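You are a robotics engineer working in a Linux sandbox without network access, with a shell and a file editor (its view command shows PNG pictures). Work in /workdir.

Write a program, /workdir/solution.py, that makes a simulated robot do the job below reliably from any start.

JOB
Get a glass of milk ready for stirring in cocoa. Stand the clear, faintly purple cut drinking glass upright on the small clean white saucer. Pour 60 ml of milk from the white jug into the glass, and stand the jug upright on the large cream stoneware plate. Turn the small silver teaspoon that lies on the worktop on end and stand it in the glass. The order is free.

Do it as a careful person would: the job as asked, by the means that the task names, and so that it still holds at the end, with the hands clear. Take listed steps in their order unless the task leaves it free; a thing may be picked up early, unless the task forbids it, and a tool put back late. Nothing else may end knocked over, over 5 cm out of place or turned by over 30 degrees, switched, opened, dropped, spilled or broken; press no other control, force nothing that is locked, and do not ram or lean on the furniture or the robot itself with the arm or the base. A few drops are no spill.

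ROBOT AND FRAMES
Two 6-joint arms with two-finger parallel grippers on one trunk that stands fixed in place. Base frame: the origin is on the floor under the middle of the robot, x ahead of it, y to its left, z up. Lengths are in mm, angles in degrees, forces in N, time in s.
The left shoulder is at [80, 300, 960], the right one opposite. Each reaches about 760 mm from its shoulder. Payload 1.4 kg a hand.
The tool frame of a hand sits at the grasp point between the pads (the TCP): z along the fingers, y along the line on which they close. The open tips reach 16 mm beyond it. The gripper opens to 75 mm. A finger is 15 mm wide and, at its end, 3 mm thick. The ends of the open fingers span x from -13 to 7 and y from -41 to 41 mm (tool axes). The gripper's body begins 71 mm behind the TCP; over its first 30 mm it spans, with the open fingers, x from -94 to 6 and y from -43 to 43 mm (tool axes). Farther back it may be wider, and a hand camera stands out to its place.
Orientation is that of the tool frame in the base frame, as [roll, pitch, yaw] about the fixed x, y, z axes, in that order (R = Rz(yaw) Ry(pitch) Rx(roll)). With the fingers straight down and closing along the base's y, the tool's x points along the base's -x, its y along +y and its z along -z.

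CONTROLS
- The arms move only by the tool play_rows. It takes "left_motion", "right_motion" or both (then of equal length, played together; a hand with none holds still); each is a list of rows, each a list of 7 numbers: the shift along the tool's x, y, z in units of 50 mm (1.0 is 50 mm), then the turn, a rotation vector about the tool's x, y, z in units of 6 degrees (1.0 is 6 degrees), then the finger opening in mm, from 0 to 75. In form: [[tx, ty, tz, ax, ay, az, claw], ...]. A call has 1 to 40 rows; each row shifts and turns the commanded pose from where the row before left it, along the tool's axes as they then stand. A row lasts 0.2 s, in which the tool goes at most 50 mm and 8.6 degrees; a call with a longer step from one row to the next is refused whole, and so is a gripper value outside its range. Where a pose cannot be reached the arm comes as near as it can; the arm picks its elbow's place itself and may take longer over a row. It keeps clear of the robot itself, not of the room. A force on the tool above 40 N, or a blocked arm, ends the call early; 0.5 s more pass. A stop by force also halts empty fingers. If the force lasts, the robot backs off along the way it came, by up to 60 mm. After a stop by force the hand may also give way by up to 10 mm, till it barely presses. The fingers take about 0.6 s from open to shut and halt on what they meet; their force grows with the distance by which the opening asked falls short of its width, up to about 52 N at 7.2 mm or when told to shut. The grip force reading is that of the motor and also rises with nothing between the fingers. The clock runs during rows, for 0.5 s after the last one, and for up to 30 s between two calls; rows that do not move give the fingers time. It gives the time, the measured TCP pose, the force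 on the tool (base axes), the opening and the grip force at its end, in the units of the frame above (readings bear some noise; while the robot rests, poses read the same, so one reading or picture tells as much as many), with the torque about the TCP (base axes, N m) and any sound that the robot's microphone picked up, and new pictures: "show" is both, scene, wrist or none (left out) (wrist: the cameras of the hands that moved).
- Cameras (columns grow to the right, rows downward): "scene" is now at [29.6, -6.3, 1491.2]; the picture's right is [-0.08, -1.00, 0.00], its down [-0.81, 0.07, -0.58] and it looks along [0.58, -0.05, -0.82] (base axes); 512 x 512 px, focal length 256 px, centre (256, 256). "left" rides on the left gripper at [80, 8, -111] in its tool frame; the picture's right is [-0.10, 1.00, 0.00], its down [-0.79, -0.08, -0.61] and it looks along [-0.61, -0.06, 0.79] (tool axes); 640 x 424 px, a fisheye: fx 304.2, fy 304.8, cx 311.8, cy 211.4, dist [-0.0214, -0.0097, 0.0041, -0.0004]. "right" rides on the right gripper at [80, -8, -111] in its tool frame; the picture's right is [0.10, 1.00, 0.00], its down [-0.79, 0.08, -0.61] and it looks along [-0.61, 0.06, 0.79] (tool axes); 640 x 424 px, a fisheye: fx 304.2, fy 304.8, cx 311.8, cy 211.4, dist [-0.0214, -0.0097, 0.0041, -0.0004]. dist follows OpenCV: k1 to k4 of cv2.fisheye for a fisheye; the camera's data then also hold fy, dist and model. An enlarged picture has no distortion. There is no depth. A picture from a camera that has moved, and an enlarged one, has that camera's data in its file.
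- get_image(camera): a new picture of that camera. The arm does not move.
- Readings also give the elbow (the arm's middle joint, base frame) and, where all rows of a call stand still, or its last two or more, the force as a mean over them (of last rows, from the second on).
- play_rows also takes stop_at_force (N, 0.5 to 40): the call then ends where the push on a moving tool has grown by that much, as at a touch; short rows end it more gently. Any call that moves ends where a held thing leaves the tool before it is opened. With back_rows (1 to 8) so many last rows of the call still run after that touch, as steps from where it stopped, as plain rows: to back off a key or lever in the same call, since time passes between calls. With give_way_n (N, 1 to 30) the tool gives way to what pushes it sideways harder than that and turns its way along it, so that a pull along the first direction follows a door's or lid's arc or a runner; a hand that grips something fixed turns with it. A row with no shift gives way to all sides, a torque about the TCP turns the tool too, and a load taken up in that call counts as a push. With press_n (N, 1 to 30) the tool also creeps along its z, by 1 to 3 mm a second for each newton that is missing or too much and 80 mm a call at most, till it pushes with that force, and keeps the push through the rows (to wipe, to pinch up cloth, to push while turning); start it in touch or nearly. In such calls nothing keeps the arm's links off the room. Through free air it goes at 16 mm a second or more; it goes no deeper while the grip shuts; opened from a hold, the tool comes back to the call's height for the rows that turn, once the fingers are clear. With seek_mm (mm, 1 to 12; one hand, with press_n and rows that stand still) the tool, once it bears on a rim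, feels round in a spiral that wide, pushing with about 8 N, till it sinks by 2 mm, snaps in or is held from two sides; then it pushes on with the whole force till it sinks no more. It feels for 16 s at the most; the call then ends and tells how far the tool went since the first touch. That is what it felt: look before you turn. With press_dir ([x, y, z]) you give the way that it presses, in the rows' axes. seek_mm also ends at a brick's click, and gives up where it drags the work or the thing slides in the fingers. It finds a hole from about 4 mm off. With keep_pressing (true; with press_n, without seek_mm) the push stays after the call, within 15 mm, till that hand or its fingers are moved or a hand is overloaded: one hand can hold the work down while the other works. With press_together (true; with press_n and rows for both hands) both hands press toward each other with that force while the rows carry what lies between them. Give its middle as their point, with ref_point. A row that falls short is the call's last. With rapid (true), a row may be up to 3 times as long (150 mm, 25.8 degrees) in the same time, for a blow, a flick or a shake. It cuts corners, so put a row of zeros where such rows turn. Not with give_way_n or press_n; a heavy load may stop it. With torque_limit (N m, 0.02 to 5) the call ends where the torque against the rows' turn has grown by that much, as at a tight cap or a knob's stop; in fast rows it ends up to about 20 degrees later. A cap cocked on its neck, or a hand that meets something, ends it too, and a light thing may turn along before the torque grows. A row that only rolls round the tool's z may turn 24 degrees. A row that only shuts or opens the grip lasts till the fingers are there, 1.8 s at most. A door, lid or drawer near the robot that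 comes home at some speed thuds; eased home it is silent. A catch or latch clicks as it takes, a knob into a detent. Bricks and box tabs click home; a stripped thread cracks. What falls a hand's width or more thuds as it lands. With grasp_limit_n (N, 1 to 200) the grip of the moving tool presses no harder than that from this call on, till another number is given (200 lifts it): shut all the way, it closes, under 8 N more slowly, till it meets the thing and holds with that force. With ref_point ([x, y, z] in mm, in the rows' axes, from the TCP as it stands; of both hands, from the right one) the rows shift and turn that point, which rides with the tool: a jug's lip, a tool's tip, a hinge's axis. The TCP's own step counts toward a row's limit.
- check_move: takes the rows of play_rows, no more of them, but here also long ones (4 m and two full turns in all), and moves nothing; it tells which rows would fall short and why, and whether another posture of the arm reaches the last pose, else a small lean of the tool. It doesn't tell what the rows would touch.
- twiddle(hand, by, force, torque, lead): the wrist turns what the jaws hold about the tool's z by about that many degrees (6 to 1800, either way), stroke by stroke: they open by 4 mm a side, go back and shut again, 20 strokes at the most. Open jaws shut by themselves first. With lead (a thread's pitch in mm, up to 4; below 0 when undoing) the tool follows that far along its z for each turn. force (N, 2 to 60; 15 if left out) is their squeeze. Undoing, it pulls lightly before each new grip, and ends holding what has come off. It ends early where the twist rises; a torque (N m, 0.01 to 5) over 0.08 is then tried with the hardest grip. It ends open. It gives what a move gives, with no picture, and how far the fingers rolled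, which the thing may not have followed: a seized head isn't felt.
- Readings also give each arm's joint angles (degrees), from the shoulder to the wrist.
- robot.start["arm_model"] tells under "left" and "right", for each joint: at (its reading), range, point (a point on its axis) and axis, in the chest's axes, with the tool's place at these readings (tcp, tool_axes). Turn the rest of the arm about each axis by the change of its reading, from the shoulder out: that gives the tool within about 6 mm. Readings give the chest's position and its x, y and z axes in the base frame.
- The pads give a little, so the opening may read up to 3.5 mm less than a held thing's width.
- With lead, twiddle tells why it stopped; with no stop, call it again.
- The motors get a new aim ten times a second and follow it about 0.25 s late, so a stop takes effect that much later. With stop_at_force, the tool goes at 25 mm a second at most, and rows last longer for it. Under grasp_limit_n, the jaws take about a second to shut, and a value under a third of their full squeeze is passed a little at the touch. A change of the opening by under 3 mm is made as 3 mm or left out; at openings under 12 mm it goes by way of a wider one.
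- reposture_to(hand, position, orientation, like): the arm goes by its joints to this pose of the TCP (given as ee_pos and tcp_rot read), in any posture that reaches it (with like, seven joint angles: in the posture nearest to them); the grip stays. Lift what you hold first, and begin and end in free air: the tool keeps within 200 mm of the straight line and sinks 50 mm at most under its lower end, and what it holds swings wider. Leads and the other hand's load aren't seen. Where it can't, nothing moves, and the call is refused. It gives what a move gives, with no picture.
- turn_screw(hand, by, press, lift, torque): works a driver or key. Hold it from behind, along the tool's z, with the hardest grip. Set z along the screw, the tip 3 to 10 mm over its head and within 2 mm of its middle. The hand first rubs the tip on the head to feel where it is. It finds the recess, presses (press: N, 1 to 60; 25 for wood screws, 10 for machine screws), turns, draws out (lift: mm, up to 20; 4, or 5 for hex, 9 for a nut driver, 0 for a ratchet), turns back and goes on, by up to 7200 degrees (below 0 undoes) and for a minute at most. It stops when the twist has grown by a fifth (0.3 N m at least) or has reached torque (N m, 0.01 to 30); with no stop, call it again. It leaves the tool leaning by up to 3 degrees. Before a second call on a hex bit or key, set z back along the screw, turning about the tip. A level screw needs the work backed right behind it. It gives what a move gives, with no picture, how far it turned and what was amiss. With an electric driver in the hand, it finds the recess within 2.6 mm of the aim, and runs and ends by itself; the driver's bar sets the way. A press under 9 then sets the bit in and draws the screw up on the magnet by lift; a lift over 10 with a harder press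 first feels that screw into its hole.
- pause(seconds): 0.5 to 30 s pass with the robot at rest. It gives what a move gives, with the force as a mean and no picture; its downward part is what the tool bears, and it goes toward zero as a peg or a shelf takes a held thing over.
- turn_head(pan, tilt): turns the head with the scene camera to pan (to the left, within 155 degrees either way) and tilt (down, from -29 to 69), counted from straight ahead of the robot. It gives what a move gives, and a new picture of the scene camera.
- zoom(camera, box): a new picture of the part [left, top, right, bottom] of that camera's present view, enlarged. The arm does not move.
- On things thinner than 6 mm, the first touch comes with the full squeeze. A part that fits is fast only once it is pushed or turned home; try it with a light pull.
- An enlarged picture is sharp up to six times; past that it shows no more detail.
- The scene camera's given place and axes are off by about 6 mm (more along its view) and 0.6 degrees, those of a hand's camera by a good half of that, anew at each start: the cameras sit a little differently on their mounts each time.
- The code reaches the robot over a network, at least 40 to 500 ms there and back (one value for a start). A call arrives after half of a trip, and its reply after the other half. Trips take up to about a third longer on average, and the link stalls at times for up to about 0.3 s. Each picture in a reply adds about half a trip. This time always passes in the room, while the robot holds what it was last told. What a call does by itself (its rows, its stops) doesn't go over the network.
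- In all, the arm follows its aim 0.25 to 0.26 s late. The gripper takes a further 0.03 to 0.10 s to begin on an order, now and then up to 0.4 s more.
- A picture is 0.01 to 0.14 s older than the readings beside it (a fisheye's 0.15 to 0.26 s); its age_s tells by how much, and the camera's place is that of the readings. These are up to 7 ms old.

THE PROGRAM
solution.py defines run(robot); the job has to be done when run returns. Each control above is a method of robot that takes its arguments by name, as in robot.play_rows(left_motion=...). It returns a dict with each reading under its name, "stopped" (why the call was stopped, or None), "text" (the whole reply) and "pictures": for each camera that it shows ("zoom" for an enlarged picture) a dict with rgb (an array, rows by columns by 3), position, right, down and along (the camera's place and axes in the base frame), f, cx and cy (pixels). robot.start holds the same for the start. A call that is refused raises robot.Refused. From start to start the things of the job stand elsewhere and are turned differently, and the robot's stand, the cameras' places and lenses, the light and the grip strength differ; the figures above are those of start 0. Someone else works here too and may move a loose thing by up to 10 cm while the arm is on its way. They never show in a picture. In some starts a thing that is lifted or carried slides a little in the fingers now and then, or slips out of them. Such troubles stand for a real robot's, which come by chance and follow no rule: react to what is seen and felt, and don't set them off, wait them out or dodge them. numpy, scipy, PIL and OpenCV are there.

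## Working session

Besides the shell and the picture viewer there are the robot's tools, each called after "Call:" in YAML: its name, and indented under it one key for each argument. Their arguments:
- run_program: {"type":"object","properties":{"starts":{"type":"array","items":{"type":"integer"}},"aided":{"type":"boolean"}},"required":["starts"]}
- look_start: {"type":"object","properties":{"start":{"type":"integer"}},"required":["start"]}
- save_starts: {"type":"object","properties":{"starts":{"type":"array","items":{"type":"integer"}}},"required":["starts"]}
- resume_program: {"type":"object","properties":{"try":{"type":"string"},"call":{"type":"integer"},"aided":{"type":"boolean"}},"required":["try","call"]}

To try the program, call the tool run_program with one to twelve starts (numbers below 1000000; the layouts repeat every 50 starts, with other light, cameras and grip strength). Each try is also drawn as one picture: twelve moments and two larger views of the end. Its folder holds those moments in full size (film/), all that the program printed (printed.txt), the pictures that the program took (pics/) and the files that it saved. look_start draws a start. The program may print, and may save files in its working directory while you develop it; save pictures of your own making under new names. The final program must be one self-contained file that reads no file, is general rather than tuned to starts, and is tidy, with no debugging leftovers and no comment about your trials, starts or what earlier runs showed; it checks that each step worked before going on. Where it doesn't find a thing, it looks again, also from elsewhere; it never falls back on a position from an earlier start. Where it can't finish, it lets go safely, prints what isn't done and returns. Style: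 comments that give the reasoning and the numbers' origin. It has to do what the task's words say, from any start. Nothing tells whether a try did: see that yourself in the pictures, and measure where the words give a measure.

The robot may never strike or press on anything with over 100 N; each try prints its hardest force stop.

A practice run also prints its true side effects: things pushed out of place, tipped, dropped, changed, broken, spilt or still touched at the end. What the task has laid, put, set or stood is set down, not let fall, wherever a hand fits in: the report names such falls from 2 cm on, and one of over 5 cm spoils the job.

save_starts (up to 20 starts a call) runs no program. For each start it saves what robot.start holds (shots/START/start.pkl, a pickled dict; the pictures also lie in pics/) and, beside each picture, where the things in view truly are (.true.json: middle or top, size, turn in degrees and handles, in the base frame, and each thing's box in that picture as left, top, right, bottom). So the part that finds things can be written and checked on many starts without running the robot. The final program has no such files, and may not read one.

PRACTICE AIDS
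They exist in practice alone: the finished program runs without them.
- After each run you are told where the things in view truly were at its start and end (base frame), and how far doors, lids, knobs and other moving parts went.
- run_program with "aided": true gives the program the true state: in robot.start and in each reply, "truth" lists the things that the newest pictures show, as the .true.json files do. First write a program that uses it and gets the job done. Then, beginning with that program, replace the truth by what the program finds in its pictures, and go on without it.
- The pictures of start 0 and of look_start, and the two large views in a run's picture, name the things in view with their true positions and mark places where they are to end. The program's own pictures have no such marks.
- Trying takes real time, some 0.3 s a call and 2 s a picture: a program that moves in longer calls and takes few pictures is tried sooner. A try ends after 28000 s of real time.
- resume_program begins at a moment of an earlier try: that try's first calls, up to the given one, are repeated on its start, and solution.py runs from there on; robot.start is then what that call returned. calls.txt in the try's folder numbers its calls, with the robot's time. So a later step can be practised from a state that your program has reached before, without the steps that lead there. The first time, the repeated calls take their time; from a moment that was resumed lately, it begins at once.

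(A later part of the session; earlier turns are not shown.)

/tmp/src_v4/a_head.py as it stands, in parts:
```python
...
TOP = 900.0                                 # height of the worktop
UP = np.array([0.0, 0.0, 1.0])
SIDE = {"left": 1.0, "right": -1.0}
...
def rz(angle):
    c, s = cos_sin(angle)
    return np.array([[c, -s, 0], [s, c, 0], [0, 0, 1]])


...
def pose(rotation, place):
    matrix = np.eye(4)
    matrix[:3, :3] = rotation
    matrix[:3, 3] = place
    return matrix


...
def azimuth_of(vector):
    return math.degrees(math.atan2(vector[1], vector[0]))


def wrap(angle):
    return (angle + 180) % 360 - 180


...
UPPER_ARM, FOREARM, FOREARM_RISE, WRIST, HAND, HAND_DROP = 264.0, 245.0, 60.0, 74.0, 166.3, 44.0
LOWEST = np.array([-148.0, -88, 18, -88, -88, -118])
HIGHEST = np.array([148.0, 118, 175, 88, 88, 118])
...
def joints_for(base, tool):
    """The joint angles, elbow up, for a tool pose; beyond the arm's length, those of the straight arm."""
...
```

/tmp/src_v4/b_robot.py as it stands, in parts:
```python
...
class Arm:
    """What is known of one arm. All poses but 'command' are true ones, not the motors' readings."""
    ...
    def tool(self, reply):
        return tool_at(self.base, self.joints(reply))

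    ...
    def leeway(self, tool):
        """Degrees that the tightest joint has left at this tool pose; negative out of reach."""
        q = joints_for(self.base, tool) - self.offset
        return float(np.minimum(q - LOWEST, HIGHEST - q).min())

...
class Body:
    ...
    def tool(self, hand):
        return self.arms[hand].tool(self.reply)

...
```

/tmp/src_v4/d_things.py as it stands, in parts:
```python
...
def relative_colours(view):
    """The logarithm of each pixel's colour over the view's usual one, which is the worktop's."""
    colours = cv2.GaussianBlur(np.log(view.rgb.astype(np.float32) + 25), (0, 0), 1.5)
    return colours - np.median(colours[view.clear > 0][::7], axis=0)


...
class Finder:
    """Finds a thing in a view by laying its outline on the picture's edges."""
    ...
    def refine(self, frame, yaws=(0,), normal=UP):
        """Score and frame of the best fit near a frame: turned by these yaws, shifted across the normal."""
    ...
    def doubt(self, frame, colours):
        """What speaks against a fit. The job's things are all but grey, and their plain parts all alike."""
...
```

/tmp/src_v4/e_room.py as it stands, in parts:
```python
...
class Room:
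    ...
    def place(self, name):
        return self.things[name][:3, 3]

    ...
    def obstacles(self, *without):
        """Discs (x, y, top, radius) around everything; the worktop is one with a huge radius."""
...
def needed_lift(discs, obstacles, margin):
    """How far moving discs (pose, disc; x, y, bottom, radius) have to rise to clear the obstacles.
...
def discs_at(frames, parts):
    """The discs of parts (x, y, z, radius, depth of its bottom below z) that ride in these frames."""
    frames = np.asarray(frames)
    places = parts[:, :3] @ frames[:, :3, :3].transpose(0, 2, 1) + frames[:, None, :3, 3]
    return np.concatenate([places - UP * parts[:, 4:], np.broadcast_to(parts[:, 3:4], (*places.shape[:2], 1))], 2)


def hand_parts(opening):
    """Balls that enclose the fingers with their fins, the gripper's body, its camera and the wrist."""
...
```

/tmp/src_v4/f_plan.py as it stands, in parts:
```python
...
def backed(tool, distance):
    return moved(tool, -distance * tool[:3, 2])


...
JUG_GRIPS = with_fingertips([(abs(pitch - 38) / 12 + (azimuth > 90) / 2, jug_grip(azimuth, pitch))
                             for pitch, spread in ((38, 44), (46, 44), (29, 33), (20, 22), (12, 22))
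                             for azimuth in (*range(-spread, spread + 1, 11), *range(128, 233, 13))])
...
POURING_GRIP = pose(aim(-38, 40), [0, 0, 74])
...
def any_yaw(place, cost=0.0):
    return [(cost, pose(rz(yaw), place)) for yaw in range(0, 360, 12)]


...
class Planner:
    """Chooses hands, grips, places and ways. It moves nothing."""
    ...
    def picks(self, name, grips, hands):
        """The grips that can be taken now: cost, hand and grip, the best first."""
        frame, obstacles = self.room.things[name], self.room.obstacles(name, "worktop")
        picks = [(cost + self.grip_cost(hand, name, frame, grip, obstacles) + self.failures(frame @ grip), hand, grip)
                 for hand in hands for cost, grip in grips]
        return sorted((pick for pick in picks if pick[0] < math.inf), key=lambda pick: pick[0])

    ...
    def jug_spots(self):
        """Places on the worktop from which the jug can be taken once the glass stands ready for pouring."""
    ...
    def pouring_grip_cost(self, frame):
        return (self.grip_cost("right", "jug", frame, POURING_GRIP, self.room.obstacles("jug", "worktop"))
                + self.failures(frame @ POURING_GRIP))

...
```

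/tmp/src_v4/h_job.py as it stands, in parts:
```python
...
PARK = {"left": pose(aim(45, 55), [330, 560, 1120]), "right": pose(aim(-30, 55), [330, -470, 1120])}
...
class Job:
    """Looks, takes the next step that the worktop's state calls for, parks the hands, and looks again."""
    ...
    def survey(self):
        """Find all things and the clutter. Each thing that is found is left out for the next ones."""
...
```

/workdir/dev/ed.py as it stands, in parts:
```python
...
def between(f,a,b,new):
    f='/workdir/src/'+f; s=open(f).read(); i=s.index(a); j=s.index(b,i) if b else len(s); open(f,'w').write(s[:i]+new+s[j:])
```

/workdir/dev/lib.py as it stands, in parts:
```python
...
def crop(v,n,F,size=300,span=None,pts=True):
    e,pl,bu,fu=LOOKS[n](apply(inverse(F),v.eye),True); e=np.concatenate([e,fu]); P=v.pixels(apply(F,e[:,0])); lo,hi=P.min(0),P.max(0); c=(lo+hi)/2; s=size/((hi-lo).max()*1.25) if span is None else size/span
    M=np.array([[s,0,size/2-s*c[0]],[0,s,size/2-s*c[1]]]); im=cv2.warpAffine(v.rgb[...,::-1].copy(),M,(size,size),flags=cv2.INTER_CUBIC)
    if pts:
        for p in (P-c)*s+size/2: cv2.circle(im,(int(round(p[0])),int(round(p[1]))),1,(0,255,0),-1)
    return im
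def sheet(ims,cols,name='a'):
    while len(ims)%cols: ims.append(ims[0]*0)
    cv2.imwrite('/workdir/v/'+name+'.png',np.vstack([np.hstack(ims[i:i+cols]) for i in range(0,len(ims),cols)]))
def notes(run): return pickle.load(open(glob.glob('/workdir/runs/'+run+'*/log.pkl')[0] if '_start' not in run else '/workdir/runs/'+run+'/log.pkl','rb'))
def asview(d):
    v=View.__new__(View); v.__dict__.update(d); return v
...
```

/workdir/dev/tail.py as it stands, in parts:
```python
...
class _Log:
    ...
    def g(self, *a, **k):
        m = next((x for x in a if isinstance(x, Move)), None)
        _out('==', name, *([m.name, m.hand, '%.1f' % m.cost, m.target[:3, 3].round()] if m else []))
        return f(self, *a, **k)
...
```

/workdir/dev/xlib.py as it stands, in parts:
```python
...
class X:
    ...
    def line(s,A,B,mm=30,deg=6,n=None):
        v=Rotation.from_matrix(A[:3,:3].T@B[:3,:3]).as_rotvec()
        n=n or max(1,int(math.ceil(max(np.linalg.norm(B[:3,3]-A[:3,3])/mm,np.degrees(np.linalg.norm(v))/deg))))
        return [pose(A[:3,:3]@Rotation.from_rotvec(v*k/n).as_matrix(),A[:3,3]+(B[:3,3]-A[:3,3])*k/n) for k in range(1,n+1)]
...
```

```bash
cd /workdir/dev; cat t43.py; cat t44.py; ls ../runs/025_start2 ../runs/025_start2/film; sed -n '338,346p' ../runs/025_start2/calls.txt | cut -c1-200
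```

```text
from lib import *
import re
for d in sorted(glob.glob('../runs/0[12][0-9]_start*')):
    run=d.split('/')[-1]
    if int(run[:3])<19 or not os.path.exists(d+'/log.pkl'): continue
    try: L,N=notes(run)
    except Exception as e: continue
    gi=None; ngr=0
    for i,(n,k,r) in enumerate(L):
        if 'grasp_limit_n' in k:
            gi=i; h='left' if 'left_motion' in k else 'right'; w0=r[h+'_grip_width']; ngr+=1; wl=w0; slid=False
            nm='spoon' if w0<20 else ('glass' if k['grasp_limit_n']<100 else 'jug'); continue
        if gi is None or h+'_grip_width' not in r: continue
        if n=='play_rows' and h+'_motion' in k and k[h+'_motion'][-1][6]>0: gi=None; continue
        p0=np.array(L[gi][2][h+'_ee_pos']); p=np.array(r[h+'_ee_pos'])
        st=r.get('stopped') and 'left the tool' in r['stopped']
        if st or (abs(r[h+'_grip_width']-wl)>0.6 and nm!='spoon' and not slid):
            nx=next((truth(rr,{'jug':'milk jug','glass':'drinking glass','spoon':'teaspoon'}[nm]) for nn,kk,rr in L[i:] if truth(rr,{'jug':'milk jug','glass':'drinking glass','spoon':'teaspoon'}[nm])),None)
            print(run,i,'grip#%d'%ngr,nm,h,'OUT' if st else 'slid','dt %.1f'%(r['t']-L[gi][2]['t']),'dxy %.0f dz %.0f'%(apart(p,p0),p[2]-p0[2]),'w %.1f>%.1f'%(w0,r[h+'_grip_width']),'F %.0f'%r[h+'_gripper_force'],'tilt',nx and nx['tilt'])
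            slid=True
            if st: gi=None
from lib import *
for d in sorted(glob.glob('../runs/02[34]_start*')+glob.glob('../runs/019_start*')):
    run=d.split('/')[-1]
    try: L,N=notes(run)
    except Exception as e: continue
    o=[]
    for i,kind,a,k in N:
        if kind=='at grip' and a[0]=='spoon':
            h=a[1]; r0=L[i][2]; r=L[i+1][2]; T=a[3]; e=a[2][:3,3]-T[:3,3]
            t=[truth(rr,'teaspoon') for n,kk,rr in L[:i+1] if truth(rr,'teaspoon')]
            if not t: continue
            t=t[-1]; F=pose(rz(t['yaw']),np.r_[np.array(t['centre'][:2])+49*level(t['yaw'])[:2],900]); tip=apply(inverse(F),apply(a[2],[0,0,16]))
            print(run,i,h[0],'tip',tip.round(1),'lean %.0f'%np.degrees(np.arcsin(T[2,1])),'/%.1f'%np.degrees(np.arcsin(a[2][2,1])),'tilt0',t['tilt'],'Fz %.0f>%.0f'%(r0[h+'_contact_force'][2],r[h+'_contact_force'][2]),'dz %.1f'%(r[h+'_ee_pos'][2]-r0[h+'_ee_pos'][2]),'w',r[h+'_grip_width'],'F',r[h+'_gripper_force'],'r %.0f'%apart(T[:3,3],[60,300*SIDE[h]]))
../runs/025_start2:
calls.txt
film
film.png
log.pkl
notes.txt
pics
printed.txt
solution.py

../runs/025_start2/film:
00_0s.png
01_29s.png
02_61s.png
03_89s.png
04_121s.png
05_159s.png
06_205s.png
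07_256s.png
08_326s.png
09_410s.png
10_509s.png
11_629s.png
338 543.6 s play_rows
339 545.4 s play_rows
340 546.7 s play_rows
341 548.8 s play_rows
342 552.8 s play_rows
343 554.0 s play_rows
344 555.7 s play_rows
345 559.5 s play_rows
346 560.3 s reposture_to
```

View /workdir/runs/025_start2/film.png

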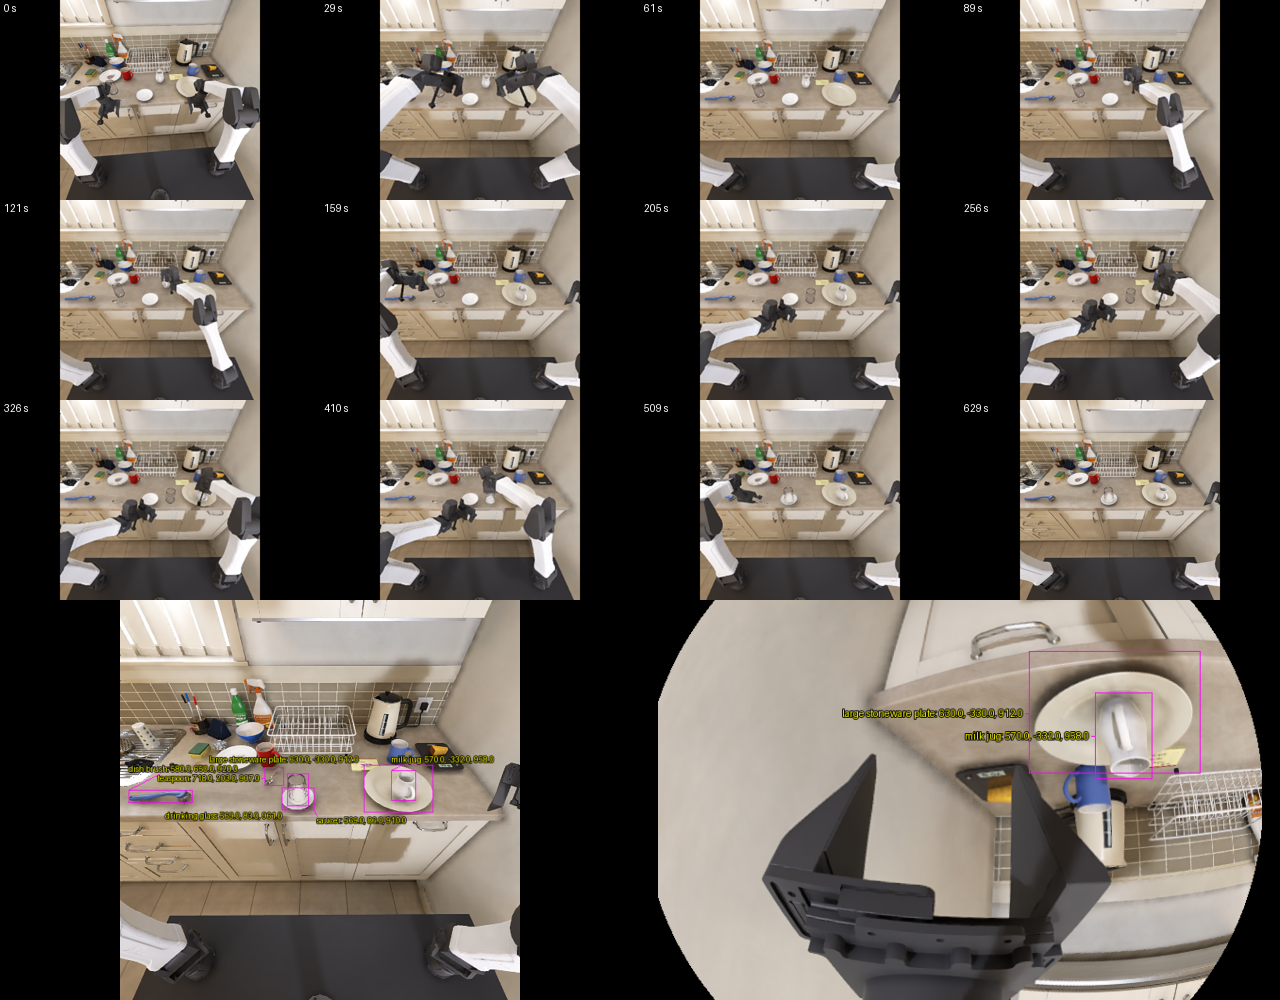

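```bash
cd /workdir/dev; python t43.py | cut -c1-120; sed -i "s#glob.glob('../runs/02\[34\]_start\*')+glob.glob('../runs/019_start\*')#glob.glob('../runs/'+sys.argv[1]+'_start*')#" t44.py; python t44.py 025 | grep -v start32 | cut -c1-150
```

```text
019_start17 57 grip#2 glass left slid dt 7.4 dxy 414 dz 16 w 67.5>66.8 F 26 tilt 2
019_start17 80 grip#3 glass right slid dt 4.7 dxy 139 dz 31 w 61.8>62.8 F 51 tilt 0
019_start17 193 grip#6 spoon left OUT dt 3.7 dxy 9 dz 129 w 8.0>0.0 F 44 tilt 13
019_start24 141 grip#3 glass right slid dt 91.3 dxy 10 dz 26 w 61.6>61.0 F 46 tilt 0
019_start3 87 grip#3 glass left slid dt 6.9 dxy 339 dz 21 w 67.2>66.4 F 27 tilt 1
019_start5 59 grip#2 glass left slid dt 2.4 dxy 4 dz 26 w 65.8>64.0 F 32 tilt 0
020_start0 20 grip#1 spoon right OUT dt 2.8 dxy 9 dz 46 w 7.4>0.0 F 40 tilt 1
023_start17 66 grip#2 glass left OUT dt 3.4 dxy 84 dz 48 w 67.0>47.0 F 0 tilt 0
023_start17 81 grip#3 glass left OUT dt 2.2 dxy 4 dz 47 w 67.5>37.8 F 0 tilt 0
023_start17 133 grip#5 jug right OUT dt 5.0 dxy 47 dz 56 w 67.5>0.0 F 44 tilt 0
023_start17 284 grip#8 jug right slid dt 9.7 dxy 128 dz 66 w 67.5>66.0 F 48 tilt 18
023_start19 119 grip#4 jug right OUT dt 5.5 dxy 49 dz 56 w 68.2>0.0 F 43 tilt 0
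023_start24 38 grip#1 jug right OUT dt 3.7 dxy 73 dz 38 w 61.8>0.0 F 40 tilt 0
023_start24 121 grip#4 jug right slid dt 14.5 dxy 200 dz 86 w 68.5>67.7 F 51 tilt 38
023_start29 268 grip#5 jug right slid dt 92.0 dxy 120 dz 20 w 69.1>68.2 F 51 tilt 20
023_start29 356 grip#6 jug right slid dt 86.7 dxy 103 dz 5 w 70.2>68.2 F 57 tilt 16
023_start3 163 grip#3 jug right slid dt 116.7 dxy 250 dz 27 w 69.3>67.6 F 46 tilt 5
023_start5 147 grip#3 jug right slid dt 106.3 dxy 162 dz 1 w 69.5>68.8 F 48 tilt 13
023_start5 192 grip#4 jug right slid dt 12.0 dxy 162 dz 69 w 70.0>68.8 F 46 tilt 21
023_start5 380 grip#6 jug right slid dt 13.9 dxy 126 dz 69 w 69.4>67.0 F 51 tilt 21
024_start19 99 grip#3 jug right slid dt 10.7 dxy 114 dz 41 w 61.6>59.8 F 55 tilt 5
024_start19 140 grip#4 jug right slid dt 11.5 dxy 127 dz 37 w 61.6>60.5 F 58 tilt 2
024_start19 297 grip#10 glass left OUT dt 6.5 dxy 138 dz 74 w 66.1>47.6 F 0 tilt 0
024_start19 316 grip#11 glass left slid dt 3.7 dxy 80 dz 25 w 67.5>66.8 F 29 tilt 2
024_start19 345 grip#12 glass left OUT dt 4.9 dxy 77 dz 54 w 66.8>22.8 F 0 tilt 8
024_start24 69 grip#2 glass left slid dt 11.9 dxy 440 dz 31 w 67.0>65.7 F 27 tilt 2
024_start29 40 grip#1 jug right OUT dt 9.0 dxy 162 dz 57 w 61.0>0.0 F 40 tilt 95
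024_start3 61 grip#2 glass left OUT dt 3.5 dxy 69 dz 33 w 67.2>62.4 F 0 tilt 0
024_start32 38 grip#1 jug right OUT dt 3.7 dxy 38 dz 65 w 60.5>0.0 F 45 tilt 0
024_start32 184 grip#5 jug right slid dt 80.6 dxy 165 dz 35 w 61.3>60.3 F 52 tilt 3
024_start32 222 grip#6 jug right slid dt 14.2 dxy 197 dz 60 w 61.9>60.8 F 53 tilt 21
025_start14 84 grip#3 jug right slid dt 5.4 dxy 120 dz 39 w 64.2>63.5 F 48 tilt 2
025_start14 124 grip#4 jug right slid dt 2.0 dxy 1 dz 18 w 62.0>61.4 F 47 tilt 1
025_start2 104 grip#3 glass left slid dt 12.3 dxy 416 dz 21 w 66.7>66.0 F 27 tilt 2
025_start2 140 grip#4 jug right slid dt 15.0 dxy 154 dz 67 w 62.6>61.2 F 52 tilt 20
025_start2 187 grip#5 jug right slid dt 17.0 dxy 183 dz 76 w 63.6>61.9 F 52 tilt 39
025_start2 270 grip#6 jug right slid dt 66.7 dxy 133 dz 35 w 62.9>60.5 F 51 tilt 3
025_start2 342 grip#9 spoon left OUT dt 6.1 dxy 171 dz 214 w 7.4>0.0 F 40 tilt 13
025_start24 87 grip#3 glass left slid dt 10.3 dxy 396 dz 27 w 67.0>66.2 F 28 tilt 2
025_start24 113 grip#4 jug right slid dt 4.2 dxy 60 dz 28 w 63.2>61.6 F 47 tilt 0
025_start24 171 grip#5 jug right slid dt 45.1 dxy 251 dz 77 w 63.5>61.4 F 56 tilt 71
025_start24 207 grip#6 jug right slid dt 5.7 dxy 129 dz 25 w 63.1>60.7 F 56 tilt 1
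025_start24 279 grip#7 jug right slid dt 70.4 dxy 213 dz 12 w 62.7>61.2 F 47 tilt 1
025_start29 117 grip#4 jug right OUT dt 2.5 dxy 7 dz 44 w 61.6>0.0 F 34 tilt 0
025_start29 180 grip#7 jug right OUT dt 2.8 dxy 9 dz 43 w 61.4>0.0 F 39 tilt 0
025_start29 195 grip#8 jug right OUT dt 2.1 dxy 9 dz 41 w 61.6>0.0 F 34 tilt 0
025_start29 215 grip#9 jug right slid dt 3.7 dxy 29 dz 36 w 61.4>60.8 F 55 tilt 3
025_start29 240 grip#10 jug right OUT dt 2.1 dxy 13 dz 45 w 61.4>0.0 F 36 tilt 0
025_start29 282 grip#12 jug right slid dt 2.0 dxy 1 dz 30 w 61.2>60.5 F 52 tilt 0
025_start29 303 grip#13 jug right OUT dt 2.5 dxy 8 dz 45 w 61.6>0.0 F 41 tilt 0
025_start29 573 grip#25 jug right slid dt 5.6 dxy 23 dz 5 w 61.2>60.3 F 51 tilt 3
025_start29 593 grip#26 jug right OUT dt 2.2 dxy 11 dz 47 w 61.6>0.0 F 42 tilt 0
025_start32 112 grip#4 jug right slid dt 7.5 dxy 154 dz 26 w 62.6>60.8 F 60 tilt 1
025_start32 250 grip#8 spoon left OUT dt 2.6 dxy 2 dz 27 w 4.4>0.0 F 41 tilt 0
025_start32 345 grip#13 spoon left OUT dt 4.4 dxy 46 dz 30 w 4.5>0.0 F 46 tilt 13
025_start32 403 grip#16 spoon left OUT dt 2.9 dxy 2 dz 28 w 4.4>0.0 F 41 tilt 5
025_start39 59 grip#2 jug right OUT dt 4.5 dxy 71 dz 35 w 60.9>0.0 F 36 tilt 0
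025_start39 136 grip#5 jug right slid dt 5.0 dxy 79 dz 28 w 63.8>60.9 F 50 tilt 1
025_start39 234 grip#6 jug right slid dt 131.9 dxy 3 dz 1 w 64.4>63.8 F 49 tilt 1
025_start39 293 grip#9 glass left OUT dt 4.4 dxy 81 dz 45 w 67.0>38.0 F 0 tilt 0
025_start58 153 grip#4 jug right slid dt 64.4 dxy 103 dz 28 w 63.2>62.6 F 56 tilt 14
025_start7 137 grip#3 jug right slid dt 80.7 dxy 169 dz 27 w 61.4>59.7 F 52 tilt 2
025_start14 184 l tip [-47.    0.9   4.5] lean 12 /11.9 tilt0 0 Fz 12>7 dz -2.6 w 5.0 F 50.7 r 331
025_start14 204 l tip [-99.7  -3.1  -1.1] lean 0 /0.3 tilt0 18 Fz 6>6 dz 0.0 w 7.8 F 51.3 r 342
025_start18 583 l tip [-90.9  -2.5   1.3] lean 0 /-0.5 tilt0 0 Fz 7>6 dz -0.4 w 8.0 F 49.4 r 402
025_start19 149 l tip [-50.4   5.   -5.7] lean -12 /-11.9 tilt0 0 Fz 2>5 dz 2.2 w 4.9 F 58.0 r 489
025_start19 170 l tip [-96.7  -6.1  -1.1] lean 0 /0.2 tilt0 13 Fz 5>4 dz -0.1 w 7.7 F 58.0 r 466
025_start2 321 l tip [-44.8   5.2   6.9] lean -24 /-24.1 tilt0 0 Fz 9>4 dz -3.1 w 4.6 F 52.0 r 477
025_start2 339 l tip [-91.3  -9.7   2.4] lean 0 /0.3 tilt0 13 Fz 6>4 dz -0.4 w 7.4 F 52.2 r 469
025_start24 304 l tip [-56.8   1.5   1.6] lean 0 /-0.2 tilt0 0 Fz 7>3 dz -0.3 w 5.5 F 55.9 r 538
025_start24 327 l tip [-93.3  -0.2  -0.4] lean 0 /-0.3 tilt0 0 Fz 4>5 dz -0.5 w 7.8 F 55.6 r 445
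025_start3 164 l tip [-52.4  -0.2   2.5] lean 12 /12.2 tilt0 0 Fz 9>7 dz -2.5 w 5.5 F 55.9 r 383
025_start3 183 l tip [-99.2  -2.6  -1. ] lean 0 /0.1 tilt0 13 Fz 8>7 dz -0.2 w 8.0 F 56.2 r 375
025_start39 247 l tip [-48.7  -2.6   1.7] lean 12 /12.0 tilt0 0 Fz 9>4 dz -2.6 w 4.9 F 50.7 r 417
025_start39 266 l tip [-96.5   1.7   0.9] lean 0 /-0.4 tilt0 18 Fz 4>4 dz -0.3 w 8.1 F 51.0 r 385
025_start58 174 l tip [-50.6  -0.2   3.5] lean 12 /12.4 tilt0 0 Fz 8>5 dz -2.5 w 5.3 F 59.8 r 506
025_start58 192 l tip [-91.3  -0.7   0.5] lean 0 /-0.3 tilt0 13 Fz 5>3 dz 0.1 w 7.6 F 60.4 r 509
025_start6 188 l tip [-52.6  -1.5  -0.1] lean 0 /0.2 tilt0 18 Fz 5>5 dz -0.1 w 5.1 F 51.8 r 402
025_start6 207 l tip [-96.2   3.5   0.2] lean 0 /-0.0 tilt0 18 Fz 6>5 dz -0.3 w 7.8 F 52.2 r 397
025_start7 160 l tip [-95.5  -1.2  -2.3] lean 0 /0.2 tilt0 0 Fz 5>5 dz -0.7 w 7.7 F 52.3 r 452
```

```bash
cd /workdir/dev; cat >> lib.py <<'EOF'
def state(run,idx):
    """Job with the room as surveyed from the logged views up to call idx (last two views)."""
    L,N=notes(run); S.NOTE=lambda *a,**k:None
    J=Job.__new__(Job); J.room=Room(); J.arms={h:Arm(h,L[0][2]) for h in SIDE}; J.plan=Planner(J.arms,J.room); J.milk=0; J.dry_pours=0; J.spoon_taken=False; J.held=None
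    for i,kind,a,k in N:
        if kind=='cal':
            for h,m in J.arms.items(): m.offset,m.bend,m.mount,m.base=k[h]; m.goal=PARK[h]
    k=[k for i,kind,a,k in N if kind=='view' and i<=idx][-1]
    v=asview(dict(k['view'],clear=k['view']['clear'].copy())); J.whole_view=lambda:v; J.look_around=lambda n:False; J.survey(); J.truth=k['truth']
    return J
EOF
cat > t52.py <<'EOF'
from lib import *
from tp import desc
for run,idx in (('025_start18',26),('025_start18',47),('025_start18',215),('025_start29',105)):
    J=state(run,idx); P,R=J.plan,J.room; F=R.things['jug']
    print(run,idx,'edge',R.edge,'jug',F[:3,3],azimuth_of(F[:3,0]),'cost',P.pouring_grip_cost(F))
    for pl in (F[:3,3],R.place('plate')+8*UP):
        print(' '.join('%d:%.1f/%.0f'%(azimuth_of(f[:3,0]),P.pouring_grip_cost(f),J.arms['right'].leeway(f@POURING_GRIP)) for _,f in any_yaw(pl) if J.arms['right'].leeway(f@POURING_GRIP)>0))
    sp=P.jug_spots(); print('spots',sorted({tuple(f[:2,3].astype(int).tolist()) for c,f in sp}))
    pk=P.picks('jug',JUG_GRIPS,['right']); print('picks',[(round(c,1),int(azimuth_of(g[:3,2])),int(np.degrees(np.arcsin(-g[2,2])))) for c,h,g in pk[:12]])
EOF
python t52.py 2>&1 | sed 's/np.float64//g'
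```

```text
025_start18 26 edge 378.75 jug [535.3  34.7 900. ] 179.5 cost inf
24:inf/12 36:0.0/35 48:0.0/45 59:0.0/51 72:0.0/53 84:0.0/51 96:0.0/47 108:0.0/37 119:0.5/19
0:0.0/47 12:0.0/55 24:0.0/65 36:0.0/71 48:0.0/70 59:0.0/71 72:3.0/66 84:inf/56 96:inf/47 108:inf/30 119:inf/8 -23:inf/12 -12:5.7/33
spots [(588, 35)]
picks [((0.5), 180, 38), ((0.5), -167, 38), ((0.5), -154, 38), ((0.5), -140, 38), ((0.5), -128, 38), ((1.2), -167, 46), ((1.2), -154, 46), ((1.2), -140, 46), ((1.2), -128, 46), ((1.2), 167, 29), ((1.2), 180, 29), ((1.2), -167, 29)]
025_start18 47 edge 378.75 jug [586.   35.3 900. ] 142.5 cost inf
48:0.0/20 59:0.0/29 72:0.0/31 84:0.0/27 96:1.3/17
0:0.0/47 12:0.0/55 24:0.0/65 36:0.0/71 48:0.0/70 59:0.0/71 72:3.0/66 84:inf/56 96:inf/47 108:inf/30 119:inf/8 -23:inf/12 -12:5.7/33
spots [(588, 35)]
picks [((0.5), -128, 38), ((1.2), -140, 29), ((1.2), -128, 29), ((1.6), -154, 29), ((2.0), -154, 20), ((2.0), -141, 20), ((2.0), -127, 20), ((2.2), -140, 38), ((2.7), -154, 12), ((2.7), -140, 12), ((2.7), -127, 12), ((4.0), -154, 20)]
025_start18 215 edge 379.0 jug [ 524.2 -232.2  908. ] 86.5 cost inf
0:0.0/47 12:0.0/55 24:0.0/65 36:0.0/70 48:0.0/70 59:0.0/71 72:3.0/65 84:inf/56 96:inf/46 108:inf/30 119:inf/8 -23:inf/13 -12:4.7/34
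0:0.0/47 12:0.0/55 24:0.0/65 36:0.0/71 48:0.0/70 59:0.0/71 72:3.0/66 84:inf/56 96:inf/47 108:inf/30 119:inf/8 -23:inf/12 -12:5.6/33
spots [(589, 35)]
picks [((0.6), -128, 38), ((1.2), -128, 29), ((2.1), -128, 46), ((5.1), -127, 20), ((7.1), -127, 20)]
025_start29 105 edge 377.65 jug [ 526.72 -280.16  908.  ] 88.00000000000001 cost inf
0:0.0/52 12:0.0/61 24:0.0/67 36:0.0/69 48:0.0/68 59:0.0/65 72:inf/58 84:inf/48 96:inf/33 108:inf/12 -23:inf/21 -12:0.5/39
0:0.0/52 12:0.0/61 24:0.0/67 36:0.0/69 48:0.0/68 59:0.0/65 72:inf/58 84:inf/48 96:inf/33 108:inf/13 -23:inf/21 -12:0.5/39
spots [(587, 0)]
picks [((0.5), -128, 38), ((1.2), -128, 29), ((1.4), -128, 46), ((1.7), -140, 29), ((3.4), -140, 38), ((5.0), -127, 20), ((5.0), -141, 20), ((7.0), -127, 20), ((7.1), -141, 20)]
```

```bash
cd /workdir/dev; cat > t53.py <<'EOF'
from lib import *
def draw(J,extra=()):
    R=J.room; im=np.full((620,1400,3),255,np.uint8); px=lambda p:(int(700-p[1]),int(900-p[0]))
    for x,y,top,r in R.obstacles('worktop'): cv2.circle(im,px((x,y)),int(r),(int(255-min(255,(top-900)*2)),)*2+(200,),1)
    cv2.line(im,px((R.edge,-700)),px((R.edge,700)),(0,0,0))
    for x,y,r in extra: cv2.circle(im,px((x,y)),int(r),(0,160,0),1)
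    return im
if __name__=='__main__':
  ims=[]
  for run,idx in (('025_start29',105),('025_start32',222)):
    J=state(run,idx); P,R=J.plan,J.room; F=R.things['jug']
    poses=F@np.array([POURING_GRIP,backed(POURING_GRIP,110),backed(POURING_GRIP,65)])
    print([J.arms['right'].leeway(p) for p in poses],[joints_for(J.arms['right'].base,p) for p in poses]); d=discs_at(poses,hand_parts(75)); print(needed_lift(d,R.obstacles('jug','worktop'),7))
    ims.append(draw(J,d.reshape(-1,4)[:,[0,1,3]]))
  cv2.imwrite('../v/a.png',cv2.resize(np.vstack(ims),None,fx=.75,fy=.75,interpolation=cv2.INTER_AREA))
EOF
python t53.py
```

```text
[43.28585183052224, 19.314390928746434, 30.15080152005533] [array([ -8.32,  25.77,  82.  ,  40.18,  40.69, -46.17]), array([-18.97,  20.27,  72.42,  64.15,  45.64, -59.11]), array([-14.37,  21.41,  78.01,  53.32,  43.69, -53.27])]
[78.93  8.23 37.15]
[50.51681075445083, 45.349870377886674, 51.3048496873522] [array([ -8.07,  35.62,  68.54,  31.73,  26.46, -24.69]), array([-14.9 ,  20.81,  74.  ,  43.84,  31.1 , -30.41]), array([-11.86,  26.13,  73.33,  37.88,  29.07, -27.8 ])]
[0. 0. 0.]
```

View /workdir/v/a.png

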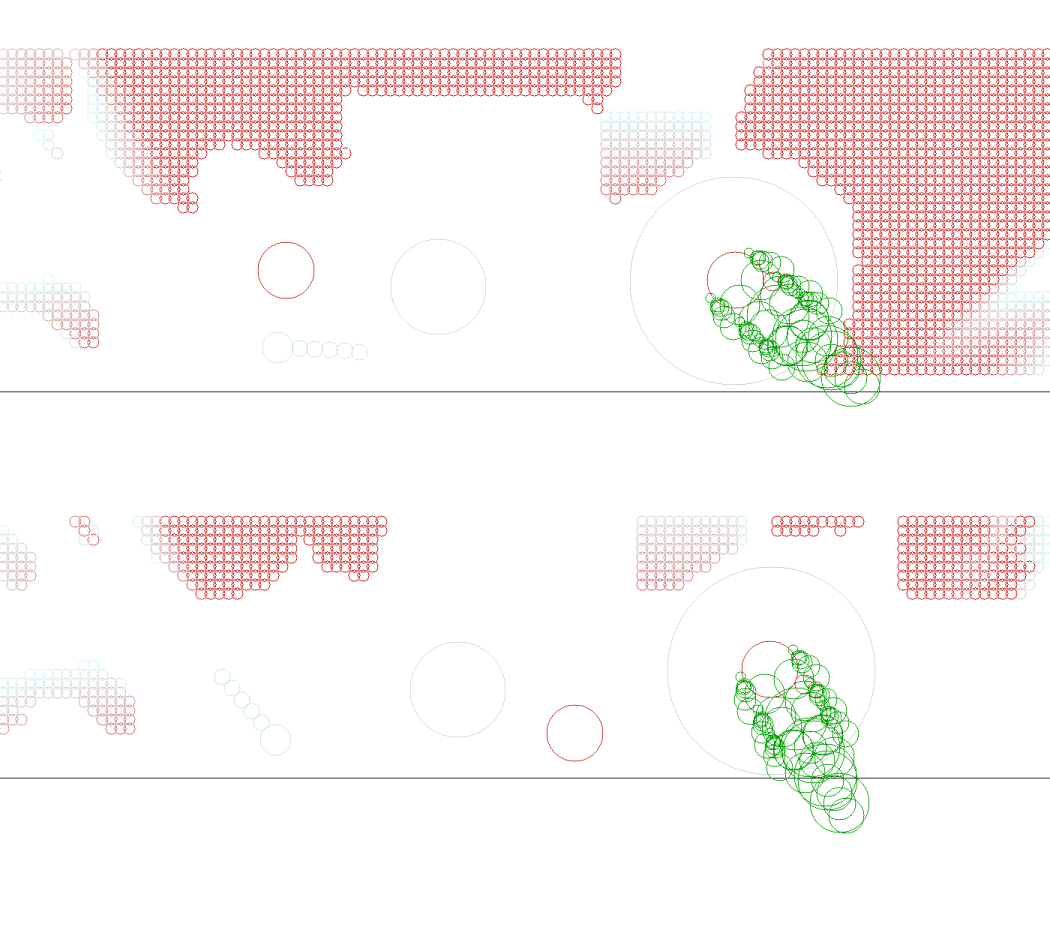

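```bash
cd /workdir/dev; python - <<'EOF'
from ed import *
between('a_head.py','def joints_for(base, tool):','def gravity_torques','''def joints_for(base, tool):
    """The joint angles, elbow up, for tool poses; beyond the arm's length, those of the straight arm."""
    palm = tool[..., :3, :] @ [-HAND_DROP, 0, -HAND, 1] - base
    yaw = np.arctan2(palm[..., 1], palm[..., 0])
    # The tool's three axes in the arm's plane: outward (real part), sideways (imaginary part), and up.
    flat = (tool[..., 0, :3] + 1j * tool[..., 1, :3]) * np.exp(-1j * yaw)[..., None]
    rise = tool[..., 2, :3]
    pitch = np.arctan2(-rise[..., 2], flat[..., 2].real)
    out = np.hypot(palm[..., 0], palm[..., 1]) - 20 - WRIST * np.cos(pitch)
    up = palm[..., 2] + WRIST * np.sin(pitch)
    lower = math.hypot(FOREARM, FOREARM_RISE)
    span = np.clip(np.hypot(out, up), 50, UPPER_ARM + lower - 1e-3)
    shoulder = np.arctan2(out, up) - np.arccos((UPPER_ARM ** 2 + span ** 2 - lower ** 2) / (2 * UPPER_ARM * span))
    elbow = (np.arccos((span ** 2 - UPPER_ARM ** 2 - lower ** 2) / (2 * UPPER_ARM * lower))
             + math.atan2(FOREARM_RISE, FOREARM))
    normal = flat.real * np.sin(pitch)[..., None] + rise * np.cos(pitch)[..., None]
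    return wrap(np.degrees(np.stack([yaw, shoulder, elbow, pitch - shoulder - elbow + np.pi / 2,
                                     np.arcsin(np.clip(flat[..., 2].imag, -1, 1)),
                                     np.arctan2(normal[..., 1], -normal[..., 0])], -1)))


''')
between('b_robot.py','    def leeway(self, tool):','    def by_joints','''    def leeway(self, tools):
        """Degrees that the tightest joint has left at these tool poses; negative out of reach."""
        q = joints_for(self.base, np.asarray(tools)) - self.offset
        return np.minimum(q - LOWEST, HIGHEST - q).min(-1)

''')
EOF
cat > t54.py <<'EOF'
from lib import *
import importlib.util
ns={}; exec(open('/tmp/src_v4/a_head.py').read(),ns)
g=np.random.default_rng(0); b=np.array([60,300,960.]); e=0; Ts=[]
for i in range(3000):
    T=pose(Rotation.random(random_state=i).as_matrix(),g.uniform([100,-300,850],[900,700,1300])); Ts.append(T)
    e=max(e,np.abs(wrap(joints_for(b,T)-ns['joints_for'](b,T))).max())
print(e, np.abs(joints_for(b,np.array(Ts))-[ns['joints_for'](b,T) for T in Ts]).max())
t=time.time();[joints_for(b,T) for T in Ts];print(time.time()-t); t=time.time();[ns['joints_for'](b,T) for T in Ts];print(time.time()-t)
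EOF
python t54.py
```

```text
1.1084466677857563e-12 360.00000000000006
0.16015028953552246
0.0765540599822998
```

```bash
cd /workdir/dev; cat > t55.py <<'EOF'
from lib import *
L,N=notes('025_start2')
ims=[]
for i,kind,a,k in N:
    if kind=='view' and i in (333,349,361):
        v=asview(k['view']); c,y,t=k['truth']['spoon']; F=pose(rz(y),[*c[:2],900])
        f=Finder(v,'spoon',np.array([550,0,TOP])); s,G=f.refine(F); print(i,s,f.doubt(G,relative_colours(v)),G[:3,3])
        ims+= [crop(v,'spoon',G,300,200,False),crop(v,'spoon',G,300,200)]
sheet(ims,4)
# all survey scores for the spoon
import re
tr=[];fa=[]
for d in sorted(glob.glob('../runs/02[345]_start*')):
    for l in open(d+'/notes.txt'):
        m=re.match(r'\d+ t\d+ find spoon (\S+) \[.*?\] err \[(.*?)\]',l)
        if m:
            e=np.array(m[2].split(),float); (tr if np.hypot(*e[:2])<20 else fa).append((float(m[1]),d[-11:]))
print('true',sorted(tr)[:25],len(tr)); print('false',sorted(fa)[::-1][:40],len(fa))
EOF
python t55.py
```

```text
333 0.6206563345404913 0.0 [550.95 438.63 900.  ]
349 0.2640908444347298 0.0 [675.66 225.88 900.  ]
361 0.257273032985547 0.0 [675.26 225.78 900.  ]
true [(0.26, '/025_start2'), (0.34, '024_start19'), (0.34, '025_start58'), (0.35, '023_start19'), (0.36, '/024_start8'), (0.36, '/024_start8'), (0.36, '025_start19'), (0.38, '/023_start0'), (0.38, '023_start17'), (0.38, '023_start19'), (0.38, '024_start19'), (0.38, '024_start32'), (0.38, '025_start32'), (0.39, '023_start19'), (0.39, '024_start10'), (0.39, '024_start19'), (0.39, '024_start19'), (0.39, '024_start19'), (0.4, '/024_start0'), (0.4, '023_start19'), (0.4, '023_start19'), (0.4, '023_start19'), (0.4, '023_start19'), (0.4, '025_start58'), (0.4, '025_start58')] 301
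false [(0.47, '024_start24'), (0.47, '024_start24'), (0.41, '024_start32'), (0.41, '024_start32'), (0.41, '024_start32'), (0.41, '024_start32'), (0.41, '024_start32'), (0.41, '024_start32'), (0.41, '/025_start2'), (0.4, '/025_start2'), (0.4, '/025_start2'), (0.36, '024_start32'), (0.35, '/025_start2'), (0.32, '/025_start2'), (0.31, '024_start24'), (0.29, '024_start24'), (0.28, '024_start32'), (0.25, '/025_start6'), (0.24, '/025_start6'), (0.21, '025_start24'), (0.2, '024_start24'), (0.2, '/025_start7'), (0.19, '024_start32'), (0.18, '025_start19'), (0.17, '/023_start3'), (0.16, '025_start58'), (0.16, '/025_start3'), (0.16, '/025_start3'), (0.16, '/023_start3'), (0.15, '024_start19'), (0.15, '024_start19'), (0.15, '024_start19'), (0.15, '024_start19'), (0.15, '/025_start2'), (0.14, '025_start24'), (0.14, '024_start24'), (0.14, '024_start19'), (0.14, '024_start19'), (0.14, '/025_start7'), (0.13, '024_start10')] 53
```

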